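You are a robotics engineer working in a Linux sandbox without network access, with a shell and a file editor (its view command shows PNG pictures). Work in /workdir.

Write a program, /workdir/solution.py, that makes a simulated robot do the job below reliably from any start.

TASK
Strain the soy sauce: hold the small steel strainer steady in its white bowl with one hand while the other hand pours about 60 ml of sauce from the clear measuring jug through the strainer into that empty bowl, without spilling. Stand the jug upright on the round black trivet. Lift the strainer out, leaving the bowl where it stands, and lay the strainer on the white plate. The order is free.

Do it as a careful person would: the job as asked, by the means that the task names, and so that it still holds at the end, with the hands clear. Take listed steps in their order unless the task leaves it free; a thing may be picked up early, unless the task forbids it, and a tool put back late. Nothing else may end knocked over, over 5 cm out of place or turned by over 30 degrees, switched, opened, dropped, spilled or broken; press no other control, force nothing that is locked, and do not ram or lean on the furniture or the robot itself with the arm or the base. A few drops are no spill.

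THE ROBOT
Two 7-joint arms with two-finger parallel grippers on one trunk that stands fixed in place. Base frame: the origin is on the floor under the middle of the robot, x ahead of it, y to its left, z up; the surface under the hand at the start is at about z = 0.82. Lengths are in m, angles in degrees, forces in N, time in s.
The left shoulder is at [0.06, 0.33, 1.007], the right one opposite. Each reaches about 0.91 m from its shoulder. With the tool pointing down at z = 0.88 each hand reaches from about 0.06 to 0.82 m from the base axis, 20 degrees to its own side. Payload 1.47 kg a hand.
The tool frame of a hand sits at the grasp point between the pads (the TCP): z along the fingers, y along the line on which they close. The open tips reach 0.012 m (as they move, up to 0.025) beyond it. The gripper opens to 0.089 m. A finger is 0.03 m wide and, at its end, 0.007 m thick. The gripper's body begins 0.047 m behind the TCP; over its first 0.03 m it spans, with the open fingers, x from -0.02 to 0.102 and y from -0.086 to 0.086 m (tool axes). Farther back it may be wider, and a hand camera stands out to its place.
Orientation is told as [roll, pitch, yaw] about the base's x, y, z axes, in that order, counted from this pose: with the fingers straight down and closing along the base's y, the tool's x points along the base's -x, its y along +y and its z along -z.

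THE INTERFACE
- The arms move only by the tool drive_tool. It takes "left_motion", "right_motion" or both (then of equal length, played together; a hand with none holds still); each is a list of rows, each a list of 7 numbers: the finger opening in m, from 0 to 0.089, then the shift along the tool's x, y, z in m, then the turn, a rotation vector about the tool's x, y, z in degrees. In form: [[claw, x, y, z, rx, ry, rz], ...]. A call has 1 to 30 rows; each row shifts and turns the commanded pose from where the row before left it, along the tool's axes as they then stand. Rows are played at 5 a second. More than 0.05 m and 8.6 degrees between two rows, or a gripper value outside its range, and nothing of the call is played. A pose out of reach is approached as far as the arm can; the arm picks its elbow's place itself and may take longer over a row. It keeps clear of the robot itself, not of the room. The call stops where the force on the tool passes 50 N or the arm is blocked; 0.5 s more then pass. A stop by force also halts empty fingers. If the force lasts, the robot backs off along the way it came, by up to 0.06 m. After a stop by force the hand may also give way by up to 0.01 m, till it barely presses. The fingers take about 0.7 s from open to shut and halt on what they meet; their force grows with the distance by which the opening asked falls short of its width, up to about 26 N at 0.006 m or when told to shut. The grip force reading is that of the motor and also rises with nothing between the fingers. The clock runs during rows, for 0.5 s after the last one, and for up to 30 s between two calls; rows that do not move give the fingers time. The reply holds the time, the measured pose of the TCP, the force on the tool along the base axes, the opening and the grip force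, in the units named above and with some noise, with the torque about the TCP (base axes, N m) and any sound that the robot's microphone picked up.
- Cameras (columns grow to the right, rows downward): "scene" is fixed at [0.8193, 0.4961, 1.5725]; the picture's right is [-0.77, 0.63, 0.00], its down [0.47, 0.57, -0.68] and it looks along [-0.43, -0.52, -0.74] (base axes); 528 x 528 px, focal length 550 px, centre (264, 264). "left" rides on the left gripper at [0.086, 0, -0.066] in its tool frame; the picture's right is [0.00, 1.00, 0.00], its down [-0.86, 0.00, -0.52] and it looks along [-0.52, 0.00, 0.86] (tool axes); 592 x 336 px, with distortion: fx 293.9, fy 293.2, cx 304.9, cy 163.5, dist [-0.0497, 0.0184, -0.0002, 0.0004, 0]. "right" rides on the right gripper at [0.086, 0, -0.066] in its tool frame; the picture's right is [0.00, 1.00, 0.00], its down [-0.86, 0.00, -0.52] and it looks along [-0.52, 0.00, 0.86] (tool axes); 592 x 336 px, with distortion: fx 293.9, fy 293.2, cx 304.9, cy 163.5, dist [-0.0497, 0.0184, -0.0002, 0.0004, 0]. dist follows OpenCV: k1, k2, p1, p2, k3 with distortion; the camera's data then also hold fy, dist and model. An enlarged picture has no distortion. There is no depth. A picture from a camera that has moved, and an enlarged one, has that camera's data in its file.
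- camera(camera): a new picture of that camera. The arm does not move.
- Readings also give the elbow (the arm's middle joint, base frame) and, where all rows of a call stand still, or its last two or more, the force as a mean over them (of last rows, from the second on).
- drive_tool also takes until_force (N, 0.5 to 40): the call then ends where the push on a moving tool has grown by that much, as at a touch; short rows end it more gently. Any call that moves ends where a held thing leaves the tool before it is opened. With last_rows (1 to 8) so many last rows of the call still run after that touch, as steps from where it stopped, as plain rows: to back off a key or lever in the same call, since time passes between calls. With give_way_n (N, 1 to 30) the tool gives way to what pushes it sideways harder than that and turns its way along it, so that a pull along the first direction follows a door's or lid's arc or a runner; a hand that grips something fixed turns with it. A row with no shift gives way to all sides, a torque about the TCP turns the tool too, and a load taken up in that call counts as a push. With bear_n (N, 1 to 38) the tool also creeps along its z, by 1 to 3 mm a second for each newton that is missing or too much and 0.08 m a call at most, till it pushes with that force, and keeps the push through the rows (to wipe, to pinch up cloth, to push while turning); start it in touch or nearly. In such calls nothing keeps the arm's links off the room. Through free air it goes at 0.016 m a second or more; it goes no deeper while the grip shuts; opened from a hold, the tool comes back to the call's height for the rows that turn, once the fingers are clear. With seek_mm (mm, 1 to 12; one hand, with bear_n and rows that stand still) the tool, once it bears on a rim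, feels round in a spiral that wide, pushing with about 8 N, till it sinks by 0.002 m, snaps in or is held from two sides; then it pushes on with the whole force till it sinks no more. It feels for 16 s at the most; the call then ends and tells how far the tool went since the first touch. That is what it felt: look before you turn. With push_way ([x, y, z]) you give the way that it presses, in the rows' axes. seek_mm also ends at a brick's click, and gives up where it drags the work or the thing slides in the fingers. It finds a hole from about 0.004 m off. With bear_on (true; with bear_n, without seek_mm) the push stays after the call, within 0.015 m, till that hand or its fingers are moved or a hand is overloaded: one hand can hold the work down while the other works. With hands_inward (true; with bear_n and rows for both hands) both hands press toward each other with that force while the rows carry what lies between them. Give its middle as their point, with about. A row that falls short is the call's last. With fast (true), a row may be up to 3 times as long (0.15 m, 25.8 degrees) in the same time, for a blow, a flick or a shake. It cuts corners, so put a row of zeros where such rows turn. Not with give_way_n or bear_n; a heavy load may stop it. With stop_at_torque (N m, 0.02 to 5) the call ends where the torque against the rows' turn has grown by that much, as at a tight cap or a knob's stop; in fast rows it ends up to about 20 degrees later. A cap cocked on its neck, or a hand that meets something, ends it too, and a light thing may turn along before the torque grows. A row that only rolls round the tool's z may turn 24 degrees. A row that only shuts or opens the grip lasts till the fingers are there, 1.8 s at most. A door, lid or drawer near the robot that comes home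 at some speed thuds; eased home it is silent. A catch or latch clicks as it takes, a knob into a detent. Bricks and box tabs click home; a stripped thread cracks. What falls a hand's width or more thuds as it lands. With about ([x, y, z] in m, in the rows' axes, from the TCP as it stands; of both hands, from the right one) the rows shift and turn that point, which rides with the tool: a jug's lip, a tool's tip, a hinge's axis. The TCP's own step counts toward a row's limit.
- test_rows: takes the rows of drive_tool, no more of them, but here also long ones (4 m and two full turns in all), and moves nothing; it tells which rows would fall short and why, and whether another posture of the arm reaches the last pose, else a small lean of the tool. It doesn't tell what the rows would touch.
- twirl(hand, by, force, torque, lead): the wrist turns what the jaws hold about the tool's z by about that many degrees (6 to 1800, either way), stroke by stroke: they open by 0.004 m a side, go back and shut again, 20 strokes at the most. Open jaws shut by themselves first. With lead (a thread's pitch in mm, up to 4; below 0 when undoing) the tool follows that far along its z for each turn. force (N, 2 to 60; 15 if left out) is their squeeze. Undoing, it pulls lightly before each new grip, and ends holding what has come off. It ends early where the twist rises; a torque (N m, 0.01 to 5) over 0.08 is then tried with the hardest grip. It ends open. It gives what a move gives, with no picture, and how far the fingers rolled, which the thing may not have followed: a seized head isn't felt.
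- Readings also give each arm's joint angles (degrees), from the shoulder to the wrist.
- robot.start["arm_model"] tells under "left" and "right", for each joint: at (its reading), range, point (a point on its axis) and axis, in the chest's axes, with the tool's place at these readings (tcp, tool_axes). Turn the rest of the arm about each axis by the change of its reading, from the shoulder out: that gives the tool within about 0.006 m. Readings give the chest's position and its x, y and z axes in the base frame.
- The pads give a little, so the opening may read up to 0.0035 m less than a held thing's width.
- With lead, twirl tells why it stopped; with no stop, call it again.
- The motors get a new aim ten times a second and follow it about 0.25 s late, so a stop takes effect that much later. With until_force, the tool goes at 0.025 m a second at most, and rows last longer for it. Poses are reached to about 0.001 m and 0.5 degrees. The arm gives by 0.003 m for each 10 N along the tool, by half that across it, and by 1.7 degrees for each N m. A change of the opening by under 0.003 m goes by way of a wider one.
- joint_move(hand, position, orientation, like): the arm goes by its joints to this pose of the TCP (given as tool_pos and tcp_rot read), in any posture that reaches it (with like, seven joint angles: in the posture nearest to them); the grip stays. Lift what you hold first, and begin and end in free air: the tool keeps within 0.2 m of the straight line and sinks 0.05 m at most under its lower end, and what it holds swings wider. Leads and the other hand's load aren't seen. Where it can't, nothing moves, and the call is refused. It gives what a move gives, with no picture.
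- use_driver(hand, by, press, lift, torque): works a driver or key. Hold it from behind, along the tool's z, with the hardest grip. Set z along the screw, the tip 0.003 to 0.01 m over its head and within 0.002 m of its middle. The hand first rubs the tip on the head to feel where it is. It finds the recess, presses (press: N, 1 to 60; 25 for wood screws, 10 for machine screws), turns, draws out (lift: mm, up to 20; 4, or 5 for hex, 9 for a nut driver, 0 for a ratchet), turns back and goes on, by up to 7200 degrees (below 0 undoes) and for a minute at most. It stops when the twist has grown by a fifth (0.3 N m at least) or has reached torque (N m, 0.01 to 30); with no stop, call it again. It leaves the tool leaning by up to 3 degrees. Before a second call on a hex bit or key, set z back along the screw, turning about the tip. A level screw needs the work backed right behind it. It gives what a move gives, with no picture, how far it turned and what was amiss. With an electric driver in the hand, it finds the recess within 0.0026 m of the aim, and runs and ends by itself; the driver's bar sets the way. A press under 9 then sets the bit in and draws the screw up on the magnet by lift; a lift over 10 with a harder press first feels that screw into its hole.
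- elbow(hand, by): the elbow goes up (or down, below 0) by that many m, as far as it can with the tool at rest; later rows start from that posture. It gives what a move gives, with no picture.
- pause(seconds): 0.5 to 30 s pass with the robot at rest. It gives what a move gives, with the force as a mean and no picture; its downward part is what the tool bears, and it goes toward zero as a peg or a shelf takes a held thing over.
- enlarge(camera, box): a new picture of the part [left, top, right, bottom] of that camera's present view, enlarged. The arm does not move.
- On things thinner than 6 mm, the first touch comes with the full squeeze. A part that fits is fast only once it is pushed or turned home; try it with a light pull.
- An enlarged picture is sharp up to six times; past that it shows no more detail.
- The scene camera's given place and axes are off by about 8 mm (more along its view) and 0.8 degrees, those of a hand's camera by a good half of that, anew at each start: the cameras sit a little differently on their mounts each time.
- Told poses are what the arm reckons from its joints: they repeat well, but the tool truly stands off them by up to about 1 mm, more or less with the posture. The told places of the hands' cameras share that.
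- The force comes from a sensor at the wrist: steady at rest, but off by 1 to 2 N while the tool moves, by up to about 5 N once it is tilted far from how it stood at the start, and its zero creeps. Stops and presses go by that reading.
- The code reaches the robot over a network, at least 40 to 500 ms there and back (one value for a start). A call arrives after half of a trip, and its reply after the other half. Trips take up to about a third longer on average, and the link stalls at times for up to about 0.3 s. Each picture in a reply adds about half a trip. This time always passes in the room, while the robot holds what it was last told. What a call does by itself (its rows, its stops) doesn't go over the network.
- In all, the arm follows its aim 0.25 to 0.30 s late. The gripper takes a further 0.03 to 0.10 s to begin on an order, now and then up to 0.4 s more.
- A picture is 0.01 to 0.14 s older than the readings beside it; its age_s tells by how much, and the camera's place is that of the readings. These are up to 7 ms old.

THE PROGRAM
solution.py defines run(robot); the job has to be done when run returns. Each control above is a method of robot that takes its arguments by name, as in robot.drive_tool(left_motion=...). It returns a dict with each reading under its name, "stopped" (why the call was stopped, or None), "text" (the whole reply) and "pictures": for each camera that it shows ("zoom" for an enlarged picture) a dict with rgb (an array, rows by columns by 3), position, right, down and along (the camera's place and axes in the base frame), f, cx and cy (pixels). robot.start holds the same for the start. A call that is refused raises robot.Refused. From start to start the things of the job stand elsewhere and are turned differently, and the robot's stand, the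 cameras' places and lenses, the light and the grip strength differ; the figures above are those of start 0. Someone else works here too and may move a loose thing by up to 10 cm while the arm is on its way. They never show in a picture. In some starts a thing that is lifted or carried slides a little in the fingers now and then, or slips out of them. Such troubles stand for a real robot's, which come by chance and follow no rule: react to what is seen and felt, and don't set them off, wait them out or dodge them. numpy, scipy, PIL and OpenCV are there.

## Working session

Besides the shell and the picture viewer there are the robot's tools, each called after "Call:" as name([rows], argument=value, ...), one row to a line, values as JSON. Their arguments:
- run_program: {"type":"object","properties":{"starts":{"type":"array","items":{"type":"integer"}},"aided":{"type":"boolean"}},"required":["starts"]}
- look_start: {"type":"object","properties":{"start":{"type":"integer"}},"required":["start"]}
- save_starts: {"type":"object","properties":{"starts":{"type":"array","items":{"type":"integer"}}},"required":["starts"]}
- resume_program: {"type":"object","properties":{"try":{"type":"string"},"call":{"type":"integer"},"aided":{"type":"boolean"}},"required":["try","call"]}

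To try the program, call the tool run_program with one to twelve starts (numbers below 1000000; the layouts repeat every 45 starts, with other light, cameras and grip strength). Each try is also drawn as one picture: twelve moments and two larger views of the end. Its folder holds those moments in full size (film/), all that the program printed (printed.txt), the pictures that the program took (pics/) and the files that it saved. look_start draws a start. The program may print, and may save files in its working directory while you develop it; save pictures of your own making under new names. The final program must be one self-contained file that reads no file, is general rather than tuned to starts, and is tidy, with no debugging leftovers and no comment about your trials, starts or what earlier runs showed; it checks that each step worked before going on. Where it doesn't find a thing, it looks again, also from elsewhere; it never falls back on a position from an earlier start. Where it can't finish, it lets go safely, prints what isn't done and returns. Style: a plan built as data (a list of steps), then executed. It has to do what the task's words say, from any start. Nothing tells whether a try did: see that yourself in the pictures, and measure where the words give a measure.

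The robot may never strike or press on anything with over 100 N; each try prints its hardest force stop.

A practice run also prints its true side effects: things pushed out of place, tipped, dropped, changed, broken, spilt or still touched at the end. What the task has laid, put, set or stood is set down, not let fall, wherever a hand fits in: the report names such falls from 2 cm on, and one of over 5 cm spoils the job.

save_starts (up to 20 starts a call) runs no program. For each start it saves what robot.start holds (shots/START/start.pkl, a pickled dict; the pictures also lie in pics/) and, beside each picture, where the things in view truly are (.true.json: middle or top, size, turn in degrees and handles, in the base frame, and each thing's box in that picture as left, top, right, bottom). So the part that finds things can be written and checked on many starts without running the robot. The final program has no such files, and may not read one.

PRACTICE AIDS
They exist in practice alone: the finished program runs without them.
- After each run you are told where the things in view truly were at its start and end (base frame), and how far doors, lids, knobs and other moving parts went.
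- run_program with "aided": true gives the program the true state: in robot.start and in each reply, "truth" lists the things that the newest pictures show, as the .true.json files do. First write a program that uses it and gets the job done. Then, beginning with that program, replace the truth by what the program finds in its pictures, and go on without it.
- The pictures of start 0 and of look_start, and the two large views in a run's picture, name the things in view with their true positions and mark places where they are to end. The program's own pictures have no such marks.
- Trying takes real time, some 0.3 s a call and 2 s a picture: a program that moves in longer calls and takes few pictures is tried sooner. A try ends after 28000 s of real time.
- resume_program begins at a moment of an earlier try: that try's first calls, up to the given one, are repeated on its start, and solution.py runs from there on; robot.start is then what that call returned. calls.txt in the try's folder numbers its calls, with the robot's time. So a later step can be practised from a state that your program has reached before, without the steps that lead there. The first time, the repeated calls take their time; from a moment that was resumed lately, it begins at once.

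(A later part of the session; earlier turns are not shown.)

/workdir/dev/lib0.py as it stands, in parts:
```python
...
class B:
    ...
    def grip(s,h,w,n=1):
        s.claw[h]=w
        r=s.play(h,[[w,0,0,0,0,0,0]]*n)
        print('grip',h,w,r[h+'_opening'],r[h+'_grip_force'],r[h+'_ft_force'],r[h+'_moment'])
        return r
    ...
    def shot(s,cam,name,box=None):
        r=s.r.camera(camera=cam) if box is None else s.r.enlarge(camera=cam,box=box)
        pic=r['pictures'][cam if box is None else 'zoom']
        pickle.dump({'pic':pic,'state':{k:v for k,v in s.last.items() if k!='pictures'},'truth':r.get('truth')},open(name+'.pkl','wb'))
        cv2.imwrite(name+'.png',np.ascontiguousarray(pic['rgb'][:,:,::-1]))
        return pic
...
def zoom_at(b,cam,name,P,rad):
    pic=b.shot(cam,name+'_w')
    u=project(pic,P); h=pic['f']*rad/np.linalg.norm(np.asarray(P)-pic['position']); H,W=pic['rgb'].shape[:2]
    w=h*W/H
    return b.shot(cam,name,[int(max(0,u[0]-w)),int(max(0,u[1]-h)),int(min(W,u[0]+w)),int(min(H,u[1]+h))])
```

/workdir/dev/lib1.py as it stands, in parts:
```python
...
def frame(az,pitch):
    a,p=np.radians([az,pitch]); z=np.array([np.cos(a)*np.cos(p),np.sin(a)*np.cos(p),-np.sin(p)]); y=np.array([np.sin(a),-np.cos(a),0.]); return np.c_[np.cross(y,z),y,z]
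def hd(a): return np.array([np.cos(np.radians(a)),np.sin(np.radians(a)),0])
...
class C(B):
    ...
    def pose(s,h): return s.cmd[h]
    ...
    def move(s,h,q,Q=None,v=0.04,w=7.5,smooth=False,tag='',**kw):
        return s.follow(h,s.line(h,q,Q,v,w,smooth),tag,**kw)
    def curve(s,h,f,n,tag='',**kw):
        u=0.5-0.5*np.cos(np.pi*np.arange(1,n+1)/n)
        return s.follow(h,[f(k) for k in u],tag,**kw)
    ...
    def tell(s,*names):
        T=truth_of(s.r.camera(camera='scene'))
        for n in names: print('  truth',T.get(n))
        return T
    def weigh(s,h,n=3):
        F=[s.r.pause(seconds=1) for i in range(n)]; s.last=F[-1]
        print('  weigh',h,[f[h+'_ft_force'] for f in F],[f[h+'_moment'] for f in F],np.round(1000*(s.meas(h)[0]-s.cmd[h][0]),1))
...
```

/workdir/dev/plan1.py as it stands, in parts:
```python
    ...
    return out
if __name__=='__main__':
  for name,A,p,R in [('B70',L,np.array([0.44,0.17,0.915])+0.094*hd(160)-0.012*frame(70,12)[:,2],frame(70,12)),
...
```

```bash
cd /workdir/runs/007_start0; cut -c1-260 printed.txt | sed "s/'size': \[[^]]*\], //; s/'name': //" | head -78
```

```text
 right t 1.9 [ 0.35 -0.3   1.15] err [-0.5 -0.5 -0.7] [0.1 0.  0. ] [35.3, -35.9, -18.1, 116.5, -10.5, 97.8, -161.0] [0.3, -0.2, 0.2] [0.04, 0.03, 0.01] 0.0889
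preC left t 14.6 [0.4   0.109 1.042] err [-0.4  0.1 -0.4] [-0.   0.1 -0. ] [14.2, -15.0, 16.6, 119.5, 4.5, 75.0, 133.1] [0.0, -0.1, 0.0] [0.01, 0.0, 0.01] 0.055
 left t 16.5 [0.4   0.109 0.942] err [-0.1  0.1 -0.8] [0.  0.2 0. ] [14.1, -11.0, 18.2, 132.5, 4.1, 58.2, 133.7] [0.1, -0.2, -0.1] [0.03, 0.0, 0.0] 0.055
grip left 0 0.0218 25.9 [0.1, -0.2, 0.0] [-0.01, 0.02, 0.0]
 left t 18.7 [0.4   0.109 0.945] err [-0.9 -0.3 -1.3] [-0.1  0.2 -0. ] [14.1, -11.3, 18.1, 132.4, 4.3, 58.5, 133.6] [-0.1, 0.7, -2.1] [-0.11, 0.02, 0.01] 0.0218
drag left t 23.6 [0.471 0.086 0.945] err [-0.4 -0.7 -0.2] [-0.1  0.1 -0.2] [13.0, 3.0, 18.1, 117.4, -1.0, 59.8, 135.4] [-0.7, 0.2, -1.0] [0.03, 0.06, 0.06] 0.0218
turn left t 29.1 [0.368 0.2   0.945] err [-0.3 -0.3 -0.1] [ 0.1 -0.1  0. ] [24.9, -25.3, -1.7, 145.0, -1.0, 60.2, 3.9] [0.6, 0.2, -1.9] [0.03, 0.02, 0.04] 0.0218
 left t 30.1 [0.368 0.2   0.942] err [-0.  -0.4  0.2] [ 0.1  0.1 -0.1] [24.9, -25.0, -1.8, 145.2, -1.0, 59.8, 3.7] [-0.9, 0.9, 0.7] [-0.08, -0.05, 0.04] 0.0218
grip left 0.055 0.0542 0.1 [0.2, 0.0, 0.0] [0.01, 0.03, 0.0]
 left t 32.9 [0.368 0.2   1.082] err [ 0.2 -0.4 -0.5] [ 0.1 -0.  -0.1] [24.4, -27.8, -1.1, 124.5, -0.6, 83.4, 3.4] [0.0, 0.2, -0.4] [-0.04, -0.01, 0.0] 0.0542
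  truth {'measuring jug', 'centre': [0.437, 0.175, 0.892], 'yaw': 161.0, 'tilt': 0, 'foot_top_z': [0.82, 0.965], 'handles': [[0.361, 0.202, 0.9]]}
grip left 0.03 0.0296 0.0 [0.1, 0.1, -0.1] [-0.02, 0.02, 0.0]
jmove left t 38.0 [ 68.   8.   0. 113. -48. 121. 140.] 0.0001 [66.7, 8.5, 1.7, 113.3, -48.4, 121.7, 139.7] None [ 0.3 -0.1 -0.2]
preB left t 39.7 [0.338 0.134 0.927] err [ 0.2  0.1 -0.3] [ 0.2 -0.1  0.2] [64.9, 22.0, 1.8, 118.6, -44.0, 108.0, 153.8] [1.4, 3.3, -1.4] [0.1, -0.02, 0.06] 0.0296
B left t 41.9 [0.358 0.19  0.914] err [0.3 0.1 0. ] [ 0.1 -0.1  0.1] [61.1, 17.4, -0.4, 128.2, -48.0, 101.4, 154.5] [1.2, 3.3, -1.8] [0.13, -0.03, 0.03] 0.0296
  weigh left [[1.3, 3.2, -1.8], [1.4, 3.3, -1.5], [1.4, 3.4, -1.6]] [[0.15, -0.04, 0.04], [0.1, -0.02, 0.06], [0.11, -0.02, 0.04]] [-0.  -0.2 -0.1]
grip left 0 0.0105 26.0 [1.6, 3.3, 0.7] [-0.05, -0.53, 0.01]
  truth {'measuring jug', 'centre': [0.438, 0.175, 0.893], 'yaw': 161.0, 'tilt': 0, 'foot_top_z': [0.82, 0.966], 'handles': [[0.362, 0.201, 0.9]]}
lift left t 51.1 [0.358 0.19  0.954] err [-0.  -0.2  0.1] [0.2 0.5 0.1] [61.3, 12.0, -0.1, 127.9, -48.5, 105.4, 149.9] [1.5, 3.3, -4.9] [0.18, 0.27, 0.06] 0.0109
  weigh left [[1.4, 3.6, -4.8], [1.2, 3.5, -4.7], [1.4, 3.5, -4.8]] [[0.17, 0.27, 0.03], [0.15, 0.27, 0.02], [0.16, 0.27, 0.04]] [-0.1 -0.  -0.6]
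  truth {'measuring jug', 'centre': [0.436, 0.174, 0.918], 'yaw': 160.0, 'tilt': 2, 'foot_top_z': [0.842, 0.993], 'handles': [[0.361, 0.201, 0.928]]}
carry left t 65.7 [0.715 0.278 0.956] err [-0.1 -0.2 -0.4] [ 0.  -0.2  0.1] [54.5, 97.3, -96.0, 118.5, -11.0, -75.7, 102.2] [1.9, 4.6, -7.0] [0.06, -0.49, -0.7] 0.0101
  truth {'measuring jug', 'centre': [0.714, 0.197, 0.922], 'yaw': 80.0, 'tilt': 3, 'foot_top_z': [0.844, 1.0], 'handles': [[0.727, 0.276, 0.932]]}
grip right 0.05 0.0499 0.0 [0.2, 0.1, -0.1] [-0.01, 0.03, 0.0]
jmove right t 73.6 [  41.  -16.  -17.  143. -112.   19.  118.] 0.0001 [40.7, -15.9, -16.7, 142.7, -112.3, 18.9, 118.2] None [ 0.1 -0.5 -0.4]
preS right t 75.3 [0.517 0.022 0.932] err [ 0.5  0.5 -0.1] [-0.1 -0.   0. ] [49.9, 8.1, -5.6, 127.9, -105.4, 32.5, 129.6] [0.9, 1.1, 1.3] [-0.2, 0.19, -0.13] 0.0499
S right t 78.1 [0.56  0.027 0.877] err [0.4 0.1 0.2] [-0.1 -0.   0.2] [47.0, 20.5, -6.0, 119.7, -115.0, 31.1, 139.1] [0.4, 0.6, 1.6] [-0.17, 0.2, -0.09] 0.0499
  weigh right [[0.6, 1.1, 1.6], [0.7, 1.2, 1.6], [0.6, 1.0, 1.8]] [[-0.21, 0.2, -0.14], [-0.21, 0.21, -0.15], [-0.2, 0.22, -0.14]] [0.4 0.  0.4]
grip right 0 0.0293 25.8 [0.4, 0.9, 2.0] [-0.19, 0.22, -0.13]
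  weigh right [[0.4, 0.7, 2.0], [0.6, 0.8, 1.8], [0.5, 0.6, 1.9]] [[-0.17, 0.22, -0.1], [-0.18, 0.22, -0.11], [-0.16, 0.22, -0.07]] [0.5 0.  0.4]
  truth {'steel strainer', 'centre': [0.637, 0.037, 0.851], 'yaw': -173.0, 'tilt': 0, 'foot_top_z': [0.828, 0.874]}
  truth {'small bowl', 'centre': [0.686, 0.037, 0.845], 'yaw': 91.0, 'tilt': 0, 'foot_top_z': [0.824, 0.866]}
tilt left t 98.8 [0.698 0.182 1.015] err [-0.5  0.1 -0.4] [-0.3  0.  -0.1] [68.8, 45.2, -58.6, 126.8, 16.1, -48.5, -30.9] [2.1, 5.3, -7.0] [-0.06, -0.48, -0.77] 0.0101
  weigh left [[2.1, 5.2, -6.9], [2.1, 5.2, -6.9], [2.2, 5.2, -6.7]] [[-0.06, -0.47, -0.76], [-0.05, -0.47, -0.75], [-0.06, -0.44, -0.75]] [-0.4  0.2 -0.4]
  truth {'measuring jug', 'centre': [0.709, 0.169, 0.928], 'yaw': 81.0, 'tilt': 62, 'foot_top_z': [0.817, 1.04], 'handles': [[0.713, 0.2, 1.003]]}
th62 left t 106.2 [0.697 0.178 1.019] err [ 0.2  0.3 -0.5] [ 0.1  0.  -0. ] [70.4, 45.9, -59.8, 126.6, 17.1, -47.6, -32.9] [1.8, 5.2, -6.8] [-0.06, -0.44, -0.74] 0.0101
  weigh left [[2.1, 5.3, -6.8], [2.1, 5.4, -6.8]] [[-0.06, -0.45, -0.77], [-0.06, -0.46, -0.78]] [ 0.3  0.3 -0.3]
th63 left t 111.3 [0.697 0.176 1.021] err [ 0.3  0.3 -0.1] [-0.   0.1 -0.1] [71.1, 46.0, -60.4, 126.5, 17.3, -47.0, -33.7] [1.8, 5.2, -6.9] [-0.07, -0.47, -0.74] 0.0101
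  weigh left [[2.0, 5.2, -7.0], [2.1, 5.2, -6.9]] [[-0.06, -0.49, -0.75], [-0.07, -0.47, -0.75]] [ 0.2  0.3 -0.5]
th64 left t 116.4 [0.696 0.173 1.024] err [-0.1  0.  -0.8] [-0.2 -0.1 -0.2] [71.7, 46.4, -60.8, 126.4, 17.8, -47.1, -34.4] [2.4, 5.3, -7.2] [-0.05, -0.5, -0.77] 0.0101
  weigh left [[2.1, 5.3, -7.0], [2.1, 5.3, -7.0]] [[-0.06, -0.47, -0.76], [-0.06, -0.48, -0.77]] [-0.   0.  -0.8]
th65 left t 121.4 [0.696 0.171 1.026] err [-0.3  0.6 -0.9] [-0.1  0.1 -0.2] [72.4, 46.6, -61.4, 126.4, 18.0, -46.7, -35.3] [2.2, 5.5, -6.7] [-0.07, -0.44, -0.79] 0.0101
  weigh left [[1.9, 5.2, -6.8], [1.9, 5.1, -7.0]] [[-0.07, -0.46, -0.75], [-0.07, -0.49, -0.75]] [-0.2  0.2 -0.8]
th66 left t 126.4 [0.696 0.169 1.028] err [-0.2  0.5 -0.3] [-0.1 -0.1 -0.2] [73.2, 47.1, -62.0, 126.3, 18.6, -46.4, -36.2] [2.1, 5.4, -6.8] [-0.07, -0.47, -0.78] 0.0101
  weigh left [[2.1, 5.2, -7.0], [2.0, 5.2, -7.0]] [[-0.07, -0.49, -0.74], [-0.07, -0.49, -0.75]] [-0.1  0.3 -0.5]
th67 left t 131.6 [0.695 0.167 1.03 ] err [-0.1  0.5 -0.4] [ 0.1  0.1 -0.1] [74.0, 47.3, -62.6, 126.2, 19.0, -45.8, -37.1] [2.0, 5.3, -7.0] [-0.06, -0.49, -0.76] 0.0101
  weigh left [[2.1, 5.2, -6.9], [2.2, 5.3, -6.8]] [[-0.06, -0.49, -0.75], [-0.07, -0.46, -0.77]] [-0.   0.5 -0.6]
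th68 left t 136.7 [0.695 0.164 1.031] err [-0.2  0.5 -1.1] [ 0.2  0.1 -0.1] [74.7, 47.8, -63.1, 126.1, 19.4, -45.4, -38.0] [2.1, 5.3, -6.9] [-0.07, -0.5, -0.77] 0.0101
  weigh left [[2.2, 5.2, -6.8], [2.1, 5.3, -6.7]] [[-0.07, -0.49, -0.75], [-0.07, -0.5, -0.76]] [-0.1  0.6 -1.1]
th69 left t 141.8 [0.694 0.162 1.033] err [ 0.3  0.4 -0.9] [ 0.   0.3 -0. ] [75.3, 47.9, -63.7, 126.0, 19.6, -44.7, -38.7] [2.1, 5.2, -6.8] [-0.08, -0.5, -0.75] 0.0101
  weigh left [[2.2, 5.1, -6.7], [2.1, 5.2, -6.7]] [[-0.08, -0.5, -0.74], [-0.07, -0.5, -0.76]] [ 0.2  0.4 -1.1]
th70 left t 146.8 [0.694 0.16  1.035] err [-0.1  0.2 -1.3] [-0.1 -0.1 -0.1] [75.9, 48.8, -64.1, 125.8, 20.5, -44.9, -39.2] [2.1, 5.3, -6.5] [-0.07, -0.48, -0.77] 0.0101
  weigh left [[2.0, 5.4, -6.4], [2.1, 5.2, -6.2]] [[-0.06, -0.48, -0.77], [-0.06, -0.45, -0.74]] [-0.1  0.3 -1.3]
th71 left t 151.9 [0.694 0.157 1.037] err [-0.2  0.8 -1.1] [-0.  0.  0.] [76.6, 49.0, -64.7, 125.7, 20.8, -44.3, -40.1] [2.0, 5.3, -6.4] [-0.07, -0.49, -0.76] 0.0101
  weigh left [[2.1, 5.3, -6.4], [2.1, 5.2, -6.5]] [[-0.07, -0.5, -0.76], [-0.07, -0.51, -0.75]] [-0.1  0.7 -1.2]
  truth {'measuring jug', 'centre': [0.708, 0.161, 0.949], 'yaw': 82.0, 'tilt': 73, 'foot_top_z': [0.845, 1.053], 'handles': [[0.71, 0.178, 1.028]]}
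back left t 158.9 [0.698 0.182 1.015] err [-0.4  0.3 -1. ] [ 0.2  0.2 -0. ] [68.9, 45.1, -58.5, 126.8, 16.3, -48.1, -31.7] [2.2, 5.1, -5.2] [-0.07, -0.54, -0.76] 0.0101
  weigh left [[2.2, 4.8, -4.6], [2.1, 4.9, -4.6], [2.1, 4.7, -4.6], [1.9, 4.8, -4.7], [2.1, 4.9, -4.5]] [[-0.07, -0.53, -0.73], [-0.06, -0.53, -0.75], [-0.06, -0.52, -0.72], [-0.07, -0.54, -0.73], [-0.07, -0.52, -0.74]] [-0.5  0.3 -1. ]
untilt left t 173.4 [0.715 0.278 0.956] err [-0.9  0.2 -1.5] [ 0.1 -0.1 -0. ] [25.5, 37.9, -31.2, 124.1, -15.3, -60.2, 24.1] [1.8, 4.7, -6.1] [0.0, -0.46, -0.7] 0.0101
totrivet left t 178.1 [0.617 0.327 0.952] err [-0.8  0.6 -1.4] [ 0.   0.  -0.2] [49.9, 31.3, -35.0, 142.2, 37.9, -58.5, 7.1] [1.4, 4.9, -5.6] [0.21, -0.27, -0.58] 0.0101
STOPPED left stopped in row 4 (left hand): the force on the tool changed by as much as was asked; the commanded pose now lies on the row's line, as far along as the tool got
set left t 179.5 [0.617 0.327 0.927] err [-0.9  0.8 19.8] [-0.2 -0.5 -0.2] [49.2, 32.3, -34.5, 142.2, 37.4, -59.5, 8.5] [1.5, 4.9, -5.1] [0.12, -0.38, -0.62] 0.0101
  resync
  truth {'measuring jug', 'centre': [0.657, 0.257, 0.914], 'yaw': 112.0, 'tilt': 4, 'foot_top_z': [0.835, 0.993], 'handles': [[0.628, 0.332, 0.924]]}
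grip left 0.03 0.0304 0.0 [1.5, 5.0, -2.9] [-0.02, -0.35, -0.6]
 left t 182.7 [0.561 0.308 0.959] err [-0.2 -0.4  0.9] [ 0.3  0.4 -0.1] [56.3, 24.1, -33.1, 151.3, 45.1, -63.2, 3.4] [1.4, 4.9, -3.3] [0.02, -0.42, -0.59] 0.0304
 left t 184.5 [0.561 0.308 1.119] err [ 2.1 -1.4  0.9] [ 0.3  0.4 -0.1] [62.6, -6.0, -32.4, 139.9, 66.8, -55.9, -43.5] [1.5, 4.8, -3.2] [0.01, -0.4, -0.58] 0.0304
  truth {'measuring jug', 'centre': [0.655, 0.259, 0.91], 'yaw': 105.0, 'tilt': 0, 'foot_top_z': [0.838, 0.983], 'handles': [[0.634, 0.337, 0.918]]}
STOPPED right stopped in row 15 (right hand): the held thing left the tool; the commanded pose is now the measured one
slift right t 189.0 [0.56  0.027 0.932] err [-0.1 -0.3 -9. ] [-0.1 -0.1  0.1] [46.4, 14.9, -6.0, 120.4, -108.1, 29.3, 130.1] [0.3, 1.2, 1.8] [-0.2, 0.21, -0.16] 0.0
  resync
  weigh right [[0.1, 1.2, 1.4], [0.2, 1.1, 1.5], [0.1, 1.0, 1.9]] [[-0.2, 0.16, -0.16], [-0.19, 0.18, -0.15], [-0.2, 0.22, -0.14]] [ 0.   0.2 -0.1]
  truth {'steel strainer', 'centre': [0.634, 0.034, 0.851], 'yaw': -174.0, 'tilt': 0, 'foot_top_z': [0.828, 0.874]}
  truth {'small bowl', 'centre': [0.686, 0.037, 0.845], 'yaw': 92.0, 'tilt': 0, 'foot_top_z': [0.824, 0.866]}
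toplate right t 200.8 [ 0.269 -0.102  0.918] err [ 0.5  0.  -0.7] [-0.2  0.3  0.2] [64.8, 6.5, 12.0, 129.9, -37.4, 94.9, 152.0] [0.9, 0.3, 1.7] [0.09, 0.15, -0.14] 0.0
  truth {'steel strainer', 'centre': [0.634, 0.034, 0.851], 'yaw': -174.0, 'tilt': 0, 'foot_top_z': [0.828, 0.874]}
lay right t 204.8 [ 0.269 -0.102  0.874] err [ 1.1 -0.9 -0.6] [-0.3  0.3  0.1] [64.3, 12.0, 11.7, 131.1, -38.6, 90.0, 156.3] [0.6, 0.2, 1.9] [0.14, 0.13, -0.11] 0.0
  truth {'steel strainer', 'centre': [0.634, 0.034, 0.851], 'yaw': -174.0, 'tilt': 0, 'foot_top_z': [0.828, 0.874]}
```

View /workdir/runs/007_start0/film.png

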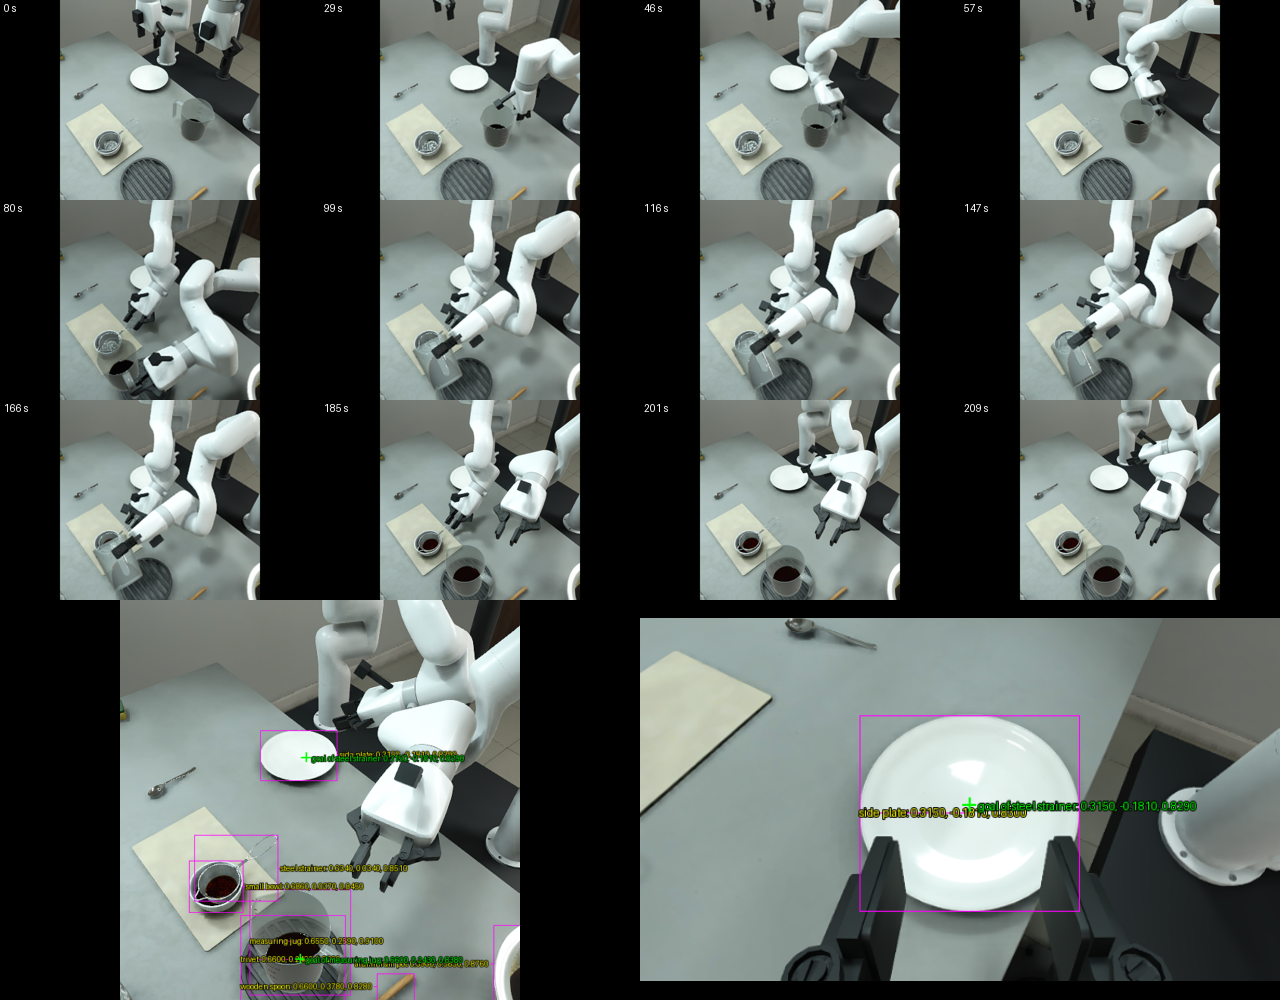

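```bash
cd /workdir/dev; cat > mont.py <<'E'
import sys,cv2,numpy as np
def mont(files,cols,out='/workdir/dev/v.png',w=None,labels=None):
    ims=[cv2.imread(f) if isinstance(f,str) else f for f in files]
    w=w or 592
    ims=[cv2.resize(i,(w,int(i.shape[0]*w/i.shape[1])),interpolation=cv2.INTER_AREA) if i.shape[1]!=w else i.copy() for i in ims]
    for k,(i,f) in enumerate(zip(ims,files)):
        t=labels[k] if labels else (f.split('/')[-1][:-4] if isinstance(f,str) else '')
        cv2.putText(i,t,(3,14),0,0.5,(0,255,255),1)
    rows=[]
    for r in range(0,len(ims),cols):
        h=max(i.shape[0] for i in ims[r:r+cols]); row=np.zeros((h,w*cols,3),np.uint8)
        for c,i in enumerate(ims[r:r+cols]): row[:i.shape[0],c*w:(c+1)*w]=i
        rows.append(row)
    cv2.imwrite(out,np.vstack(rows))
if __name__=='__main__':
    d=sys.argv[1]; mont([f'/workdir/runs/{d}/{n}.png' for n in sys.argv[4:]],int(sys.argv[2]),w=int(sys.argv[3]))
E
python3 mont.py 007_start0 3 540 preB B Blift preS Sgrip p60w p60l p71l slift Blift_s p71s slift_s
```

```text
(no output)
```

View /workdir/dev/v.png

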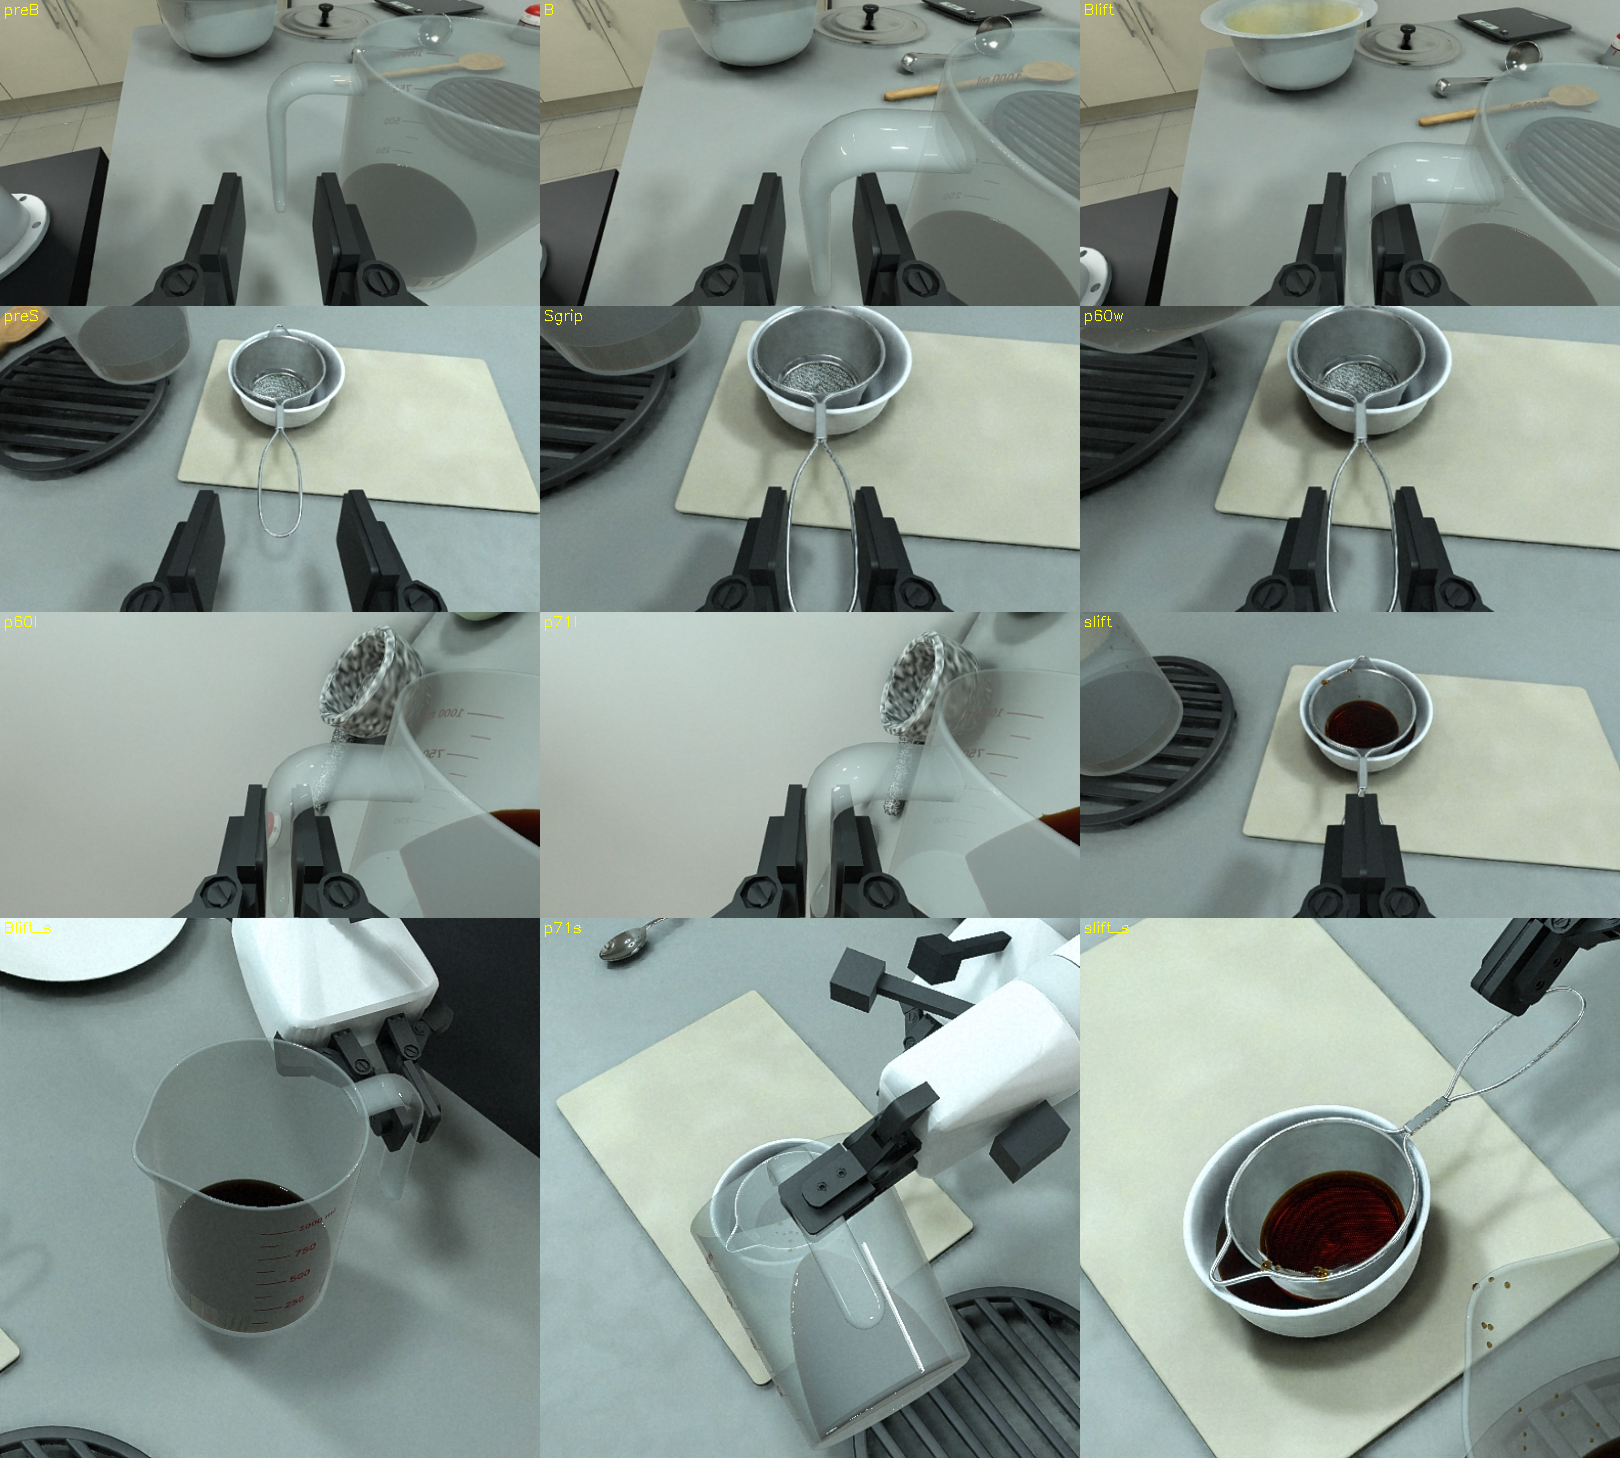

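```bash
cd /workdir; tail -22 runs/007_start0/calls.txt; cat > dev/e5.py <<'E'
def run(robot):
    b=C(robot); b.claw['right']=0.0
    p,R=b.pose('right')
    for i in range(1,9):
        b.move('right',p+[0,0,0.008*i],v=0.004,tag='up'); b.tell('steel strainer')
        if i in (2,4,6,8): b.shot('right','u%d'%i); zoom_at(b,'scene','us%d'%i,p+[0.06,0,0],0.12)
    b.weigh('right')
E
cat dev/lib0.py dev/kin.py dev/lib1.py dev/e5.py > solution.py
```

```text
123 182.7 s drive_tool
124 184.5 s drive_tool
125 184.7 s camera
126 185.0 s camera
127 185.2 s enlarge
128 189.0 s drive_tool
129 189.1 s camera
130 190.9 s pause
131 192.6 s pause
132 194.2 s pause
133 194.4 s camera
134 194.7 s camera
135 195.0 s enlarge
136 200.8 s drive_tool
137 201.0 s camera
138 204.8 s drive_tool
139 205.0 s camera
140 206.4 s drive_tool
141 208.0 s drive_tool
142 208.2 s camera
143 208.4 s camera
144 208.7 s enlarge
```

Call:
resume_program(try="007_start0", call=127, aided=true)

```text
start 0: the program ran to its end; ended at 208 s after 31 calls; force stops 0; side effects: none; picture: runs/008_start0/film.png
truly, at the start (base frame, m): steel strainer middle [0.637, 0.037, 0.851], turned -173.0 degrees; measuring jug middle [0.382, 0.18, 0.892], turned -76.0 degrees; small bowl middle [0.686, 0.037, 0.845], turned 91.0 degrees; trivet top [0.66, 0.243, 0.838], turned -90.0 degrees; side plate middle [0.315, -0.181, 0.83], turned -19.0 degrees; chopping board middle [0.678, -0.033, 0.822], turned 91.0 degrees
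truly, at the end (base frame, m): steel strainer middle [0.634, 0.035, 0.851], turned -173.0 degrees; measuring jug middle [0.655, 0.258, 0.91], turned 104.0 degrees; small bowl middle [0.686, 0.037, 0.845], turned 92.0 degrees; trivet top [0.66, 0.243, 0.838], turned -90.0 degrees; side plate middle [0.315, -0.181, 0.83], turned -19.0 degrees; chopping board middle [0.678, -0.033, 0.822], turned 91.0 degrees; trivet middle [0.66, 0.243, 0.829], turned -90.0 degrees; wooden spoon middle [0.66, 0.378, 0.828], turned -4.0 degrees; sauce ladle middle [0.67, 0.453, 0.85], turned 7.0 degrees; teaspoon middle [0.61, -0.312, 0.827], turned 10.0 degrees; aluminium pot middle [0.39, 0.583, 0.876], turned -90.0 degrees; green bowl middle [0.955, -0.022, 0.841], turned -90.0 degrees; mortar middle [0.955, 0.14, 0.865], turned -90.0 degrees
truly, parts that move: dial turns from 0 (shut) to 355 (open) degrees: 0 at the start, 0 to 0 on the way, 0 at the end
t_top_z': [0.836, 0.882]}
up right t 188.2 [0.56  0.028 0.893] err [-0.3  0.1 -0.5] [0. 0. 0.] [46.3, 18.5, -5.6, 120.0, -112.7, 30.4, 136.0] [0.3, 0.9, 1.2] [-0.18, 0.22, -0.13] 0.0293
  truth {'name': 'steel strainer', 'centre': [0.636, 0.037, 0.866], 'size': [0.203, 0.081, 0.046], 'yaw': -173.0, 'tilt': 0, 'foot_top_z': [0.843, 0.889]}
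up right t 190.7 [0.56  0.028 0.901] err [-0.1 -0.3  0. ] [-0.  -0.  -0.1] [46.2, 17.5, -5.6, 120.1, -111.5, 30.0, 134.4] [0.2, 0.9, 1.0] [-0.18, 0.19, -0.13] 0.0293
  truth {'name': 'steel strainer', 'centre': [0.637, 0.037, 0.875], 'size': [0.203, 0.081, 0.046], 'yaw': -173.0, 'tilt': 0, 'foot_top_z': [0.852, 0.898]}
STOPPED right stopped in row 3 (right hand): the held thing left the tool; the commanded pose is now the measured one
up right t 193.0 [0.56  0.028 0.909] err [ 0.4 -0.4 -0.7] [ 0.1 -0.1 -0.1] [46.2, 16.6, -5.6, 120.2, -110.5, 29.8, 133.2] [0.6, 1.1, 1.5] [-0.2, 0.21, -0.15] 0.0
  resync
  truth {'name': 'steel strainer', 'centre': [0.634, 0.035, 0.851], 'size': [0.203, 0.081, 0.046], 'yaw': -173.0, 'tilt': 0, 'foot_top_z': [0.828, 0.874]}
up right t 195.5 [0.56  0.028 0.917] err [ 0.4 -0.5  0.6] [0. 0. 0.] [46.1, 15.5, -5.6, 120.3, -109.0, 29.5, 131.3] [0.3, 0.9, 1.5] [-0.17, 0.18, -0.13] 0.0
  truth {'name': 'steel strainer', 'centre': [0.634, 0.035, 0.851], 'size': [0.203, 0.081, 0.046], 'yaw': -173.0, 'tilt': 0, 'foot_top_z': [0.828, 0.874]}
up right t 197.0 [0.56  0.028 0.925] err [ 0.4 -0.3  0.3] [0. 0. 0.] [46.0, 14.6, -5.6, 120.3, -107.8, 29.2, 129.7] [0.4, 0.6, 1.7] [-0.15, 0.21, -0.09] 0.0
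  truth {'name': 'steel strainer', 'centre': [0.634, 0.035, 0.851], 'size': [0.203, 0.081, 0.046], 'yaw': -173.0, 'tilt': 0, 'foot_top_z': [0.828, 0.874]}
up right t 199.5 [0.56  0.028 0.933] err [ 0.  -0.1  0.1] [0.  0.  0.1] [45.9, 13.7, -5.6, 120.4, -106.5, 29.0, 128.1] [0.6, 1.2, 1.7] [-0.21, 0.22, -0.16] 0.0
  truth {'name': 'steel strainer', 'centre': [0.634, 0.035, 0.851], 'size': [0.203, 0.081, 0.046], 'yaw': -173.0, 'tilt': 0, 'foot_top_z': [0.828, 0.874]}
up right t 201.1 [0.56  0.028 0.941] err [0.1 0.1 0. ] [0. 0. 0.] [45.8, 12.9, -5.6, 120.4, -105.1, 28.7, 126.3] [0.6, 0.8, 2.0] [-0.17, 0.27, -0.1] 0.0
  truth {'name': 'steel strainer', 'centre': [0.634, 0.035, 0.851], 'size': [0.203, 0.081, 0.046], 'yaw': -173.0, 'tilt': 0, 'foot_top_z': [0.828, 0.874]}
  weigh right [[0.7, 0.9, 1.8], [0.8, 0.9, 1.9], [0.4, 0.6, 1.7]] [[-0.18, 0.25, -0.12], [-0.18, 0.27, -0.12], [-0.15, 0.22, -0.08]] [0.2 0.2 0. ]
```

```bash
cd /workdir; cat > dev/e5.py <<'E'
def run(robot):
    b=C(robot); b.claw['right']=0.0
    b.grip('right',0.05)
    T=b.tell('steel strainer'); S=T['steel strainer']; sy=S['yaw']+180; K=np.array([*S['centre'][:2],0.872])+0.0487*hd(sy)
    def st(K,a,al=22): R=frame(a,al); return K-0.118*hd(a)-0.010*R[:,2],R
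    b.move('right',*st(K+[0,0,0.04],sy)); b.move('right',*st(K,sy),v=0.01); b.grip('right',0); b.shot('right','grip')
    p,R=b.pose('right')
    for i in range(1,4):
        b.move('right',p+[0,0,0.02*i],v=0.005,tag='up'); b.tell('steel strainer'); b.shot('right','u%d'%i)
    zoom_at(b,'scene','us',p+[0.09,0,0.02],0.1)
    for i in range(3): robot.pause(seconds=1.5); b.shot('right','d%d'%i)
    zoom_at(b,'scene','us2',p+[0.09,0,0.02],0.1)
    Pl=np.array([0.315, -0.181, 0.83]); a3=-60
    K3=Pl+0.035*hd(a3); K3[2]=0.873
    K1=K+[0,0,0.06]
    b.curve('right',lambda u:st(K1+(K3+[0,0,0.04]-K1)*u,sy+(a3-sy)*u),25,'toplate'); b.tell('steel strainer'); b.shot('right','overplate')
    for i in range(12):
        b.move('right',st(K3+[0,0,0.01-0.002*i],a3)[0],v=0.005,tag='lay'); b.tell('steel strainer')
        if i in (3,7,11): b.shot('right','lay%d'%i)
    b.grip('right',0.05); p,R=b.pose('right'); b.move('right',p-0.04*R[:,2]+[0,0,0.1]); b.tell('steel strainer'); zoom_at(b,'scene','bowlend',K,0.08); zoom_at(b,'scene','plateend',K3,0.14)
E
cat dev/lib0.py dev/kin.py dev/lib1.py dev/e5.py > solution.py
```

```text
(no output)
```

Call:
resume_program(try="007_start0", call=129, aided=true)

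```text
start 0: the program ran to its end; ended at 238 s after 62 calls; force stops 0; side effects: none; picture: runs/009_start0/film.png
truly, at the start (base frame, m): steel strainer middle [0.637, 0.037, 0.851], turned -173.0 degrees; measuring jug middle [0.382, 0.18, 0.892], turned -76.0 degrees; small bowl middle [0.686, 0.037, 0.845], turned 91.0 degrees; trivet top [0.66, 0.243, 0.838], turned -90.0 degrees; side plate middle [0.315, -0.181, 0.83], turned -19.0 degrees; chopping board middle [0.678, -0.033, 0.822], turned 91.0 degrees
truly, at the end (base frame, m): steel strainer middle [0.309, -0.173, 0.849], turned 119.0 degrees; measuring jug middle [0.655, 0.258, 0.91], turned 104.0 degrees; small bowl middle [0.685, 0.037, 0.845], turned 92.0 degrees; trivet top [0.66, 0.243, 0.838], turned -90.0 degrees; side plate middle [0.315, -0.181, 0.83], turned -19.0 degrees; trivet middle [0.66, 0.243, 0.829], turned -90.0 degrees; wooden spoon middle [0.66, 0.378, 0.828], turned -4.0 degrees; sauce ladle middle [0.67, 0.453, 0.85], turned 7.0 degrees; aluminium pot middle [0.39, 0.583, 0.876], turned -90.0 degrees
.2, 2.2] [0.06, 0.11, -0.18] 0.0293
  truth {'name': 'steel strainer', 'centre': [0.307, -0.169, 0.851], 'size': [0.203, 0.081, 0.046], 'yaw': 119.0, 'tilt': 1, 'foot_top_z': [0.825, 0.877]}
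lay right t 226.6 [ 0.269 -0.101  0.875] err [-0.5  0.6  0.6] [-0.1  0.2 -0.2] [68.7, 18.3, 9.8, 126.8, -39.8, 96.9, 159.1] [0.7, 1.0, 2.6] [0.05, 0.11, -0.21] 0.0293
  truth {'name': 'steel strainer', 'centre': [0.307, -0.169, 0.85], 'size': [0.203, 0.081, 0.046], 'yaw': 119.0, 'tilt': 1, 'foot_top_z': [0.826, 0.874]}
lay right t 227.8 [ 0.269 -0.101  0.873] err [-0.4  0.9  0.7] [-0.1  0.2 -0.3] [68.7, 18.6, 9.8, 126.8, -39.9, 96.7, 159.3] [0.4, 0.6, 3.6] [0.11, 0.12, -0.14] 0.0293
  truth {'name': 'steel strainer', 'centre': [0.307, -0.169, 0.849], 'size': [0.203, 0.081, 0.046], 'yaw': 119.0, 'tilt': 1, 'foot_top_z': [0.825, 0.873]}
lay right t 229.3 [ 0.269 -0.101  0.871] err [-0.8  0.9 -0. ] [-0.2  0.2 -0.2] [68.7, 19.0, 9.8, 126.7, -39.9, 96.5, 159.5] [0.9, 0.5, 3.2] [0.08, 0.13, -0.2] 0.0293
  truth {'name': 'steel strainer', 'centre': [0.307, -0.17, 0.849], 'size': [0.203, 0.081, 0.046], 'yaw': 119.0, 'tilt': 2, 'foot_top_z': [0.822, 0.875]}
lay right t 230.5 [ 0.269 -0.101  0.869] err [-0.9  1.1  0.5] [-0.2  0.2 -0.2] [68.7, 19.3, 9.8, 126.7, -39.9, 96.3, 159.7] [0.5, 0.3, 2.9] [0.05, 0.08, -0.12] 0.0293
  truth {'name': 'steel strainer', 'centre': [0.307, -0.17, 0.848], 'size': [0.203, 0.081, 0.046], 'yaw': 119.0, 'tilt': 3, 'foot_top_z': [0.819, 0.877]}
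lay right t 231.8 [ 0.269 -0.101  0.867] err [-1.   1.2  0.5] [-0.2  0.2 -0.2] [68.7, 19.5, 9.7, 126.7, -39.9, 96.2, 159.8] [0.5, 0.3, 3.0] [0.07, 0.09, -0.11] 0.0293
  truth {'name': 'steel strainer', 'centre': [0.307, -0.17, 0.848], 'size': [0.203, 0.081, 0.046], 'yaw': 119.0, 'tilt': 5, 'foot_top_z': [0.817, 0.879]}
lay right t 232.9 [ 0.269 -0.101  0.865] err [-1.2  1.2 -0. ] [-0.2  0.2 -0.2] [68.7, 19.9, 9.7, 126.7, -40.0, 95.9, 160.1] [0.4, 0.4, 3.2] [0.08, 0.1, -0.13] 0.0293
  truth {'name': 'steel strainer', 'centre': [0.308, -0.17, 0.847], 'size': [0.203, 0.081, 0.046], 'yaw': 119.0, 'tilt': 7, 'foot_top_z': [0.813, 0.882]}
grip right 0.05 0.0495 0.0 [0.8, 0.2, 2.1] [0.16, 0.15, -0.14]
 right t 236.2 [ 0.25  -0.069  0.98 ] err [-0.6  0.8  0.8] [ 0.1  0.2 -0.1] [71.0, 11.0, 12.3, 117.3, -37.7, 111.4, 150.8] [1.7, 0.1, 1.8] [0.13, 0.16, -0.22] 0.0495
  truth {'name': 'steel strainer', 'centre': [0.309, -0.173, 0.849], 'size': [0.203, 0.081, 0.046], 'yaw': 119.0, 'tilt': 0, 'foot_top_z': [0.826, 0.872]}
```

```bash
cd /workdir/dev; cut -c1-220 ../runs/009_start0/printed.txt | sed "s/'size': \[[^]]*\], //; s/'name': //" | head -28; python3 mont.py 009_start0 3 540 grip u1 u3 d2 overplate lay11 us bowlend plateend
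```

```text
grip right 0.05 0.0503 0.0 [0.1, 1.2, 1.6] [-0.2, 0.17, -0.16]
  truth {'steel strainer', 'centre': [0.632, 0.033, 0.851], 'yaw': -175.0, 'tilt': 0, 'foot_top_z': [0.828, 0.874]}
 right t 191.8 [0.554 0.026 0.916] err [-0.5  0.  -0.5] [-0.1  0.2  0.2] [48.7, 16.1, -4.2, 123.5, -116.6, 40.5, 141.9] [0.6, 0.8, 2.2] [-0.17, 0.29, -0.13] 0.0503
 right t 193.6 [0.554 0.026 0.876] err [0.1 0.5 0.4] [-0.   0.2  0.2] [48.6, 21.3, -3.5, 122.9, -120.4, 43.1, 147.8] [0.1, 1.2, 2.1] [-0.19, 0.26, -0.18] 0.0503
grip right 0 0.0293 26.1 [0.2, 0.8, 2.5] [-0.17, 0.31, -0.11]
up right t 196.9 [0.554 0.026 0.896] err [-0.  -0.1 -0.2] [-0.   0.3  0.2] [48.2, 18.6, -3.5, 123.3, -118.5, 41.8, 144.8] [0.6, 0.8, 1.4] [-0.16, 0.26, -0.12] 0.0293
  truth {'steel strainer', 'centre': [0.632, 0.033, 0.87], 'yaw': -175.0, 'tilt': 0, 'foot_top_z': [0.847, 0.893]}
up right t 199.2 [0.554 0.026 0.916] err [-0.1  0.  -0.3] [-0.1  0.3  0.1] [48.0, 16.0, -3.4, 123.5, -116.5, 40.6, 141.6] [0.4, 1.5, 1.4] [-0.2, 0.25, -0.21] 0.0293
  truth {'steel strainer', 'centre': [0.632, 0.033, 0.89], 'yaw': -175.0, 'tilt': 0, 'foot_top_z': [0.867, 0.914]}
up right t 201.5 [0.554 0.026 0.936] err [-0.5  0.1 -0.1] [-0.   0.3  0.1] [47.7, 13.5, -3.4, 123.6, -114.2, 39.5, 138.3] [0.7, 1.3, 1.6] [-0.2, 0.3, -0.19] 0.0293
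  truth {'steel strainer', 'centre': [0.632, 0.033, 0.91], 'yaw': -175.0, 'tilt': 0, 'foot_top_z': [0.887, 0.934]}
toplate right t 216.3 [ 0.269 -0.101  0.917] err [0.5 0.1 0.2] [ 0.1  0.3 -0.3] [66.0, 12.8, 12.9, 126.5, -39.7, 101.4, 155.4] [0.9, 0.2, 1.2] [0.13, 0.14, -0.15] 0.0293
  truth {'steel strainer', 'centre': [0.308, -0.17, 0.892], 'yaw': 119.0, 'tilt': 0, 'foot_top_z': [0.868, 0.915]}
lay right t 219.0 [ 0.269 -0.101  0.887] err [-0.7  0.4  0.4] [ 0.1  0.3 -0.2] [66.0, 16.7, 12.7, 126.8, -40.0, 98.4, 158.4] [1.1, 0.5, 1.9] [0.19, 0.2, -0.19] 0.0293
  truth {'steel strainer', 'centre': [0.306, -0.168, 0.858], 'yaw': 119.0, 'tilt': 4, 'foot_top_z': [0.827, 0.889]}
lay right t 220.2 [ 0.269 -0.101  0.885] err [-0.5  0.6  0.1] [-0.   0.3 -0.2] [68.7, 16.9, 9.8, 126.9, -39.7, 97.7, 158.1] [1.1, 0.5, 1.7] [0.16, 0.19, -0.2] 0.0293
  truth {'steel strainer', 'centre': [0.307, -0.168, 0.855], 'yaw': 119.0, 'tilt': 4, 'foot_top_z': [0.825, 0.886]}
lay right t 221.5 [ 0.269 -0.101  0.883] err [-0.4  0.7  0.3] [-0.1  0.2 -0.2] [68.7, 17.3, 9.8, 126.8, -39.7, 97.7, 158.4] [1.2, 0.1, 2.4] [0.08, 0.13, -0.19] 0.0293
  truth {'steel strainer', 'centre': [0.307, -0.168, 0.854], 'yaw': 119.0, 'tilt': 4, 'foot_top_z': [0.824, 0.884]}
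lay right t 222.7 [ 0.269 -0.101  0.881] err [-0.4  0.9  0.4] [-0.1  0.2 -0.2] [68.7, 17.5, 9.8, 126.8, -39.8, 97.5, 158.6] [0.6, 0.7, 2.2] [0.02, 0.08, -0.16] 0.0293
  truth {'steel strainer', 'centre': [0.307, -0.168, 0.853], 'yaw': 119.0, 'tilt': 3, 'foot_top_z': [0.825, 0.882]}
lay right t 224.2 [ 0.269 -0.101  0.879] err [-0.4  0.4  0.5] [-0.1  0.2 -0.2] [68.7, 17.8, 9.8, 126.8, -39.8, 97.3, 158.7] [0.7, 0.4, 2.5] [0.07, 0.1, -0.14] 0.0293
  truth {'steel strainer', 'centre': [0.307, -0.169, 0.852], 'yaw': 119.0, 'tilt': 2, 'foot_top_z': [0.825, 0.879]}
lay right t 225.4 [ 0.269 -0.101  0.877] err [-0.4  0.7  0.5] [-0.1  0.2 -0.2] [68.7, 18.1, 9.8, 126.8, -39.8, 97.1, 158.9] [1.0, 0.2, 2.2] [0.06, 0.11, -0.18] 0.0293
  truth {'steel strainer', 'centre': [0.307, -0.169, 0.851], 'yaw': 119.0, 'tilt': 1, 'foot_top_z': [0.825, 0.877]}
lay right t 226.6 [ 0.269 -0.101  0.875] err [-0.5  0.6  0.6] [-0.1  0.2 -0.2] [68.7, 18.3, 9.8, 126.8, -39.8, 96.9, 159.1] [0.7, 1.0, 2.6] [0.05, 0.11, -0.21] 0.0293
  truth {'steel strainer', 'centre': [0.307, -0.169, 0.85], 'yaw': 119.0, 'tilt': 1, 'foot_top_z': [0.826, 0.874]}
lay right t 227.8 [ 0.269 -0.101  0.873] err [-0.4  0.9  0.7] [-0.1  0.2 -0.3] [68.7, 18.6, 9.8, 126.8, -39.9, 96.7, 159.3] [0.4, 0.6, 3.6] [0.11, 0.12, -0.14] 0.0293
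```

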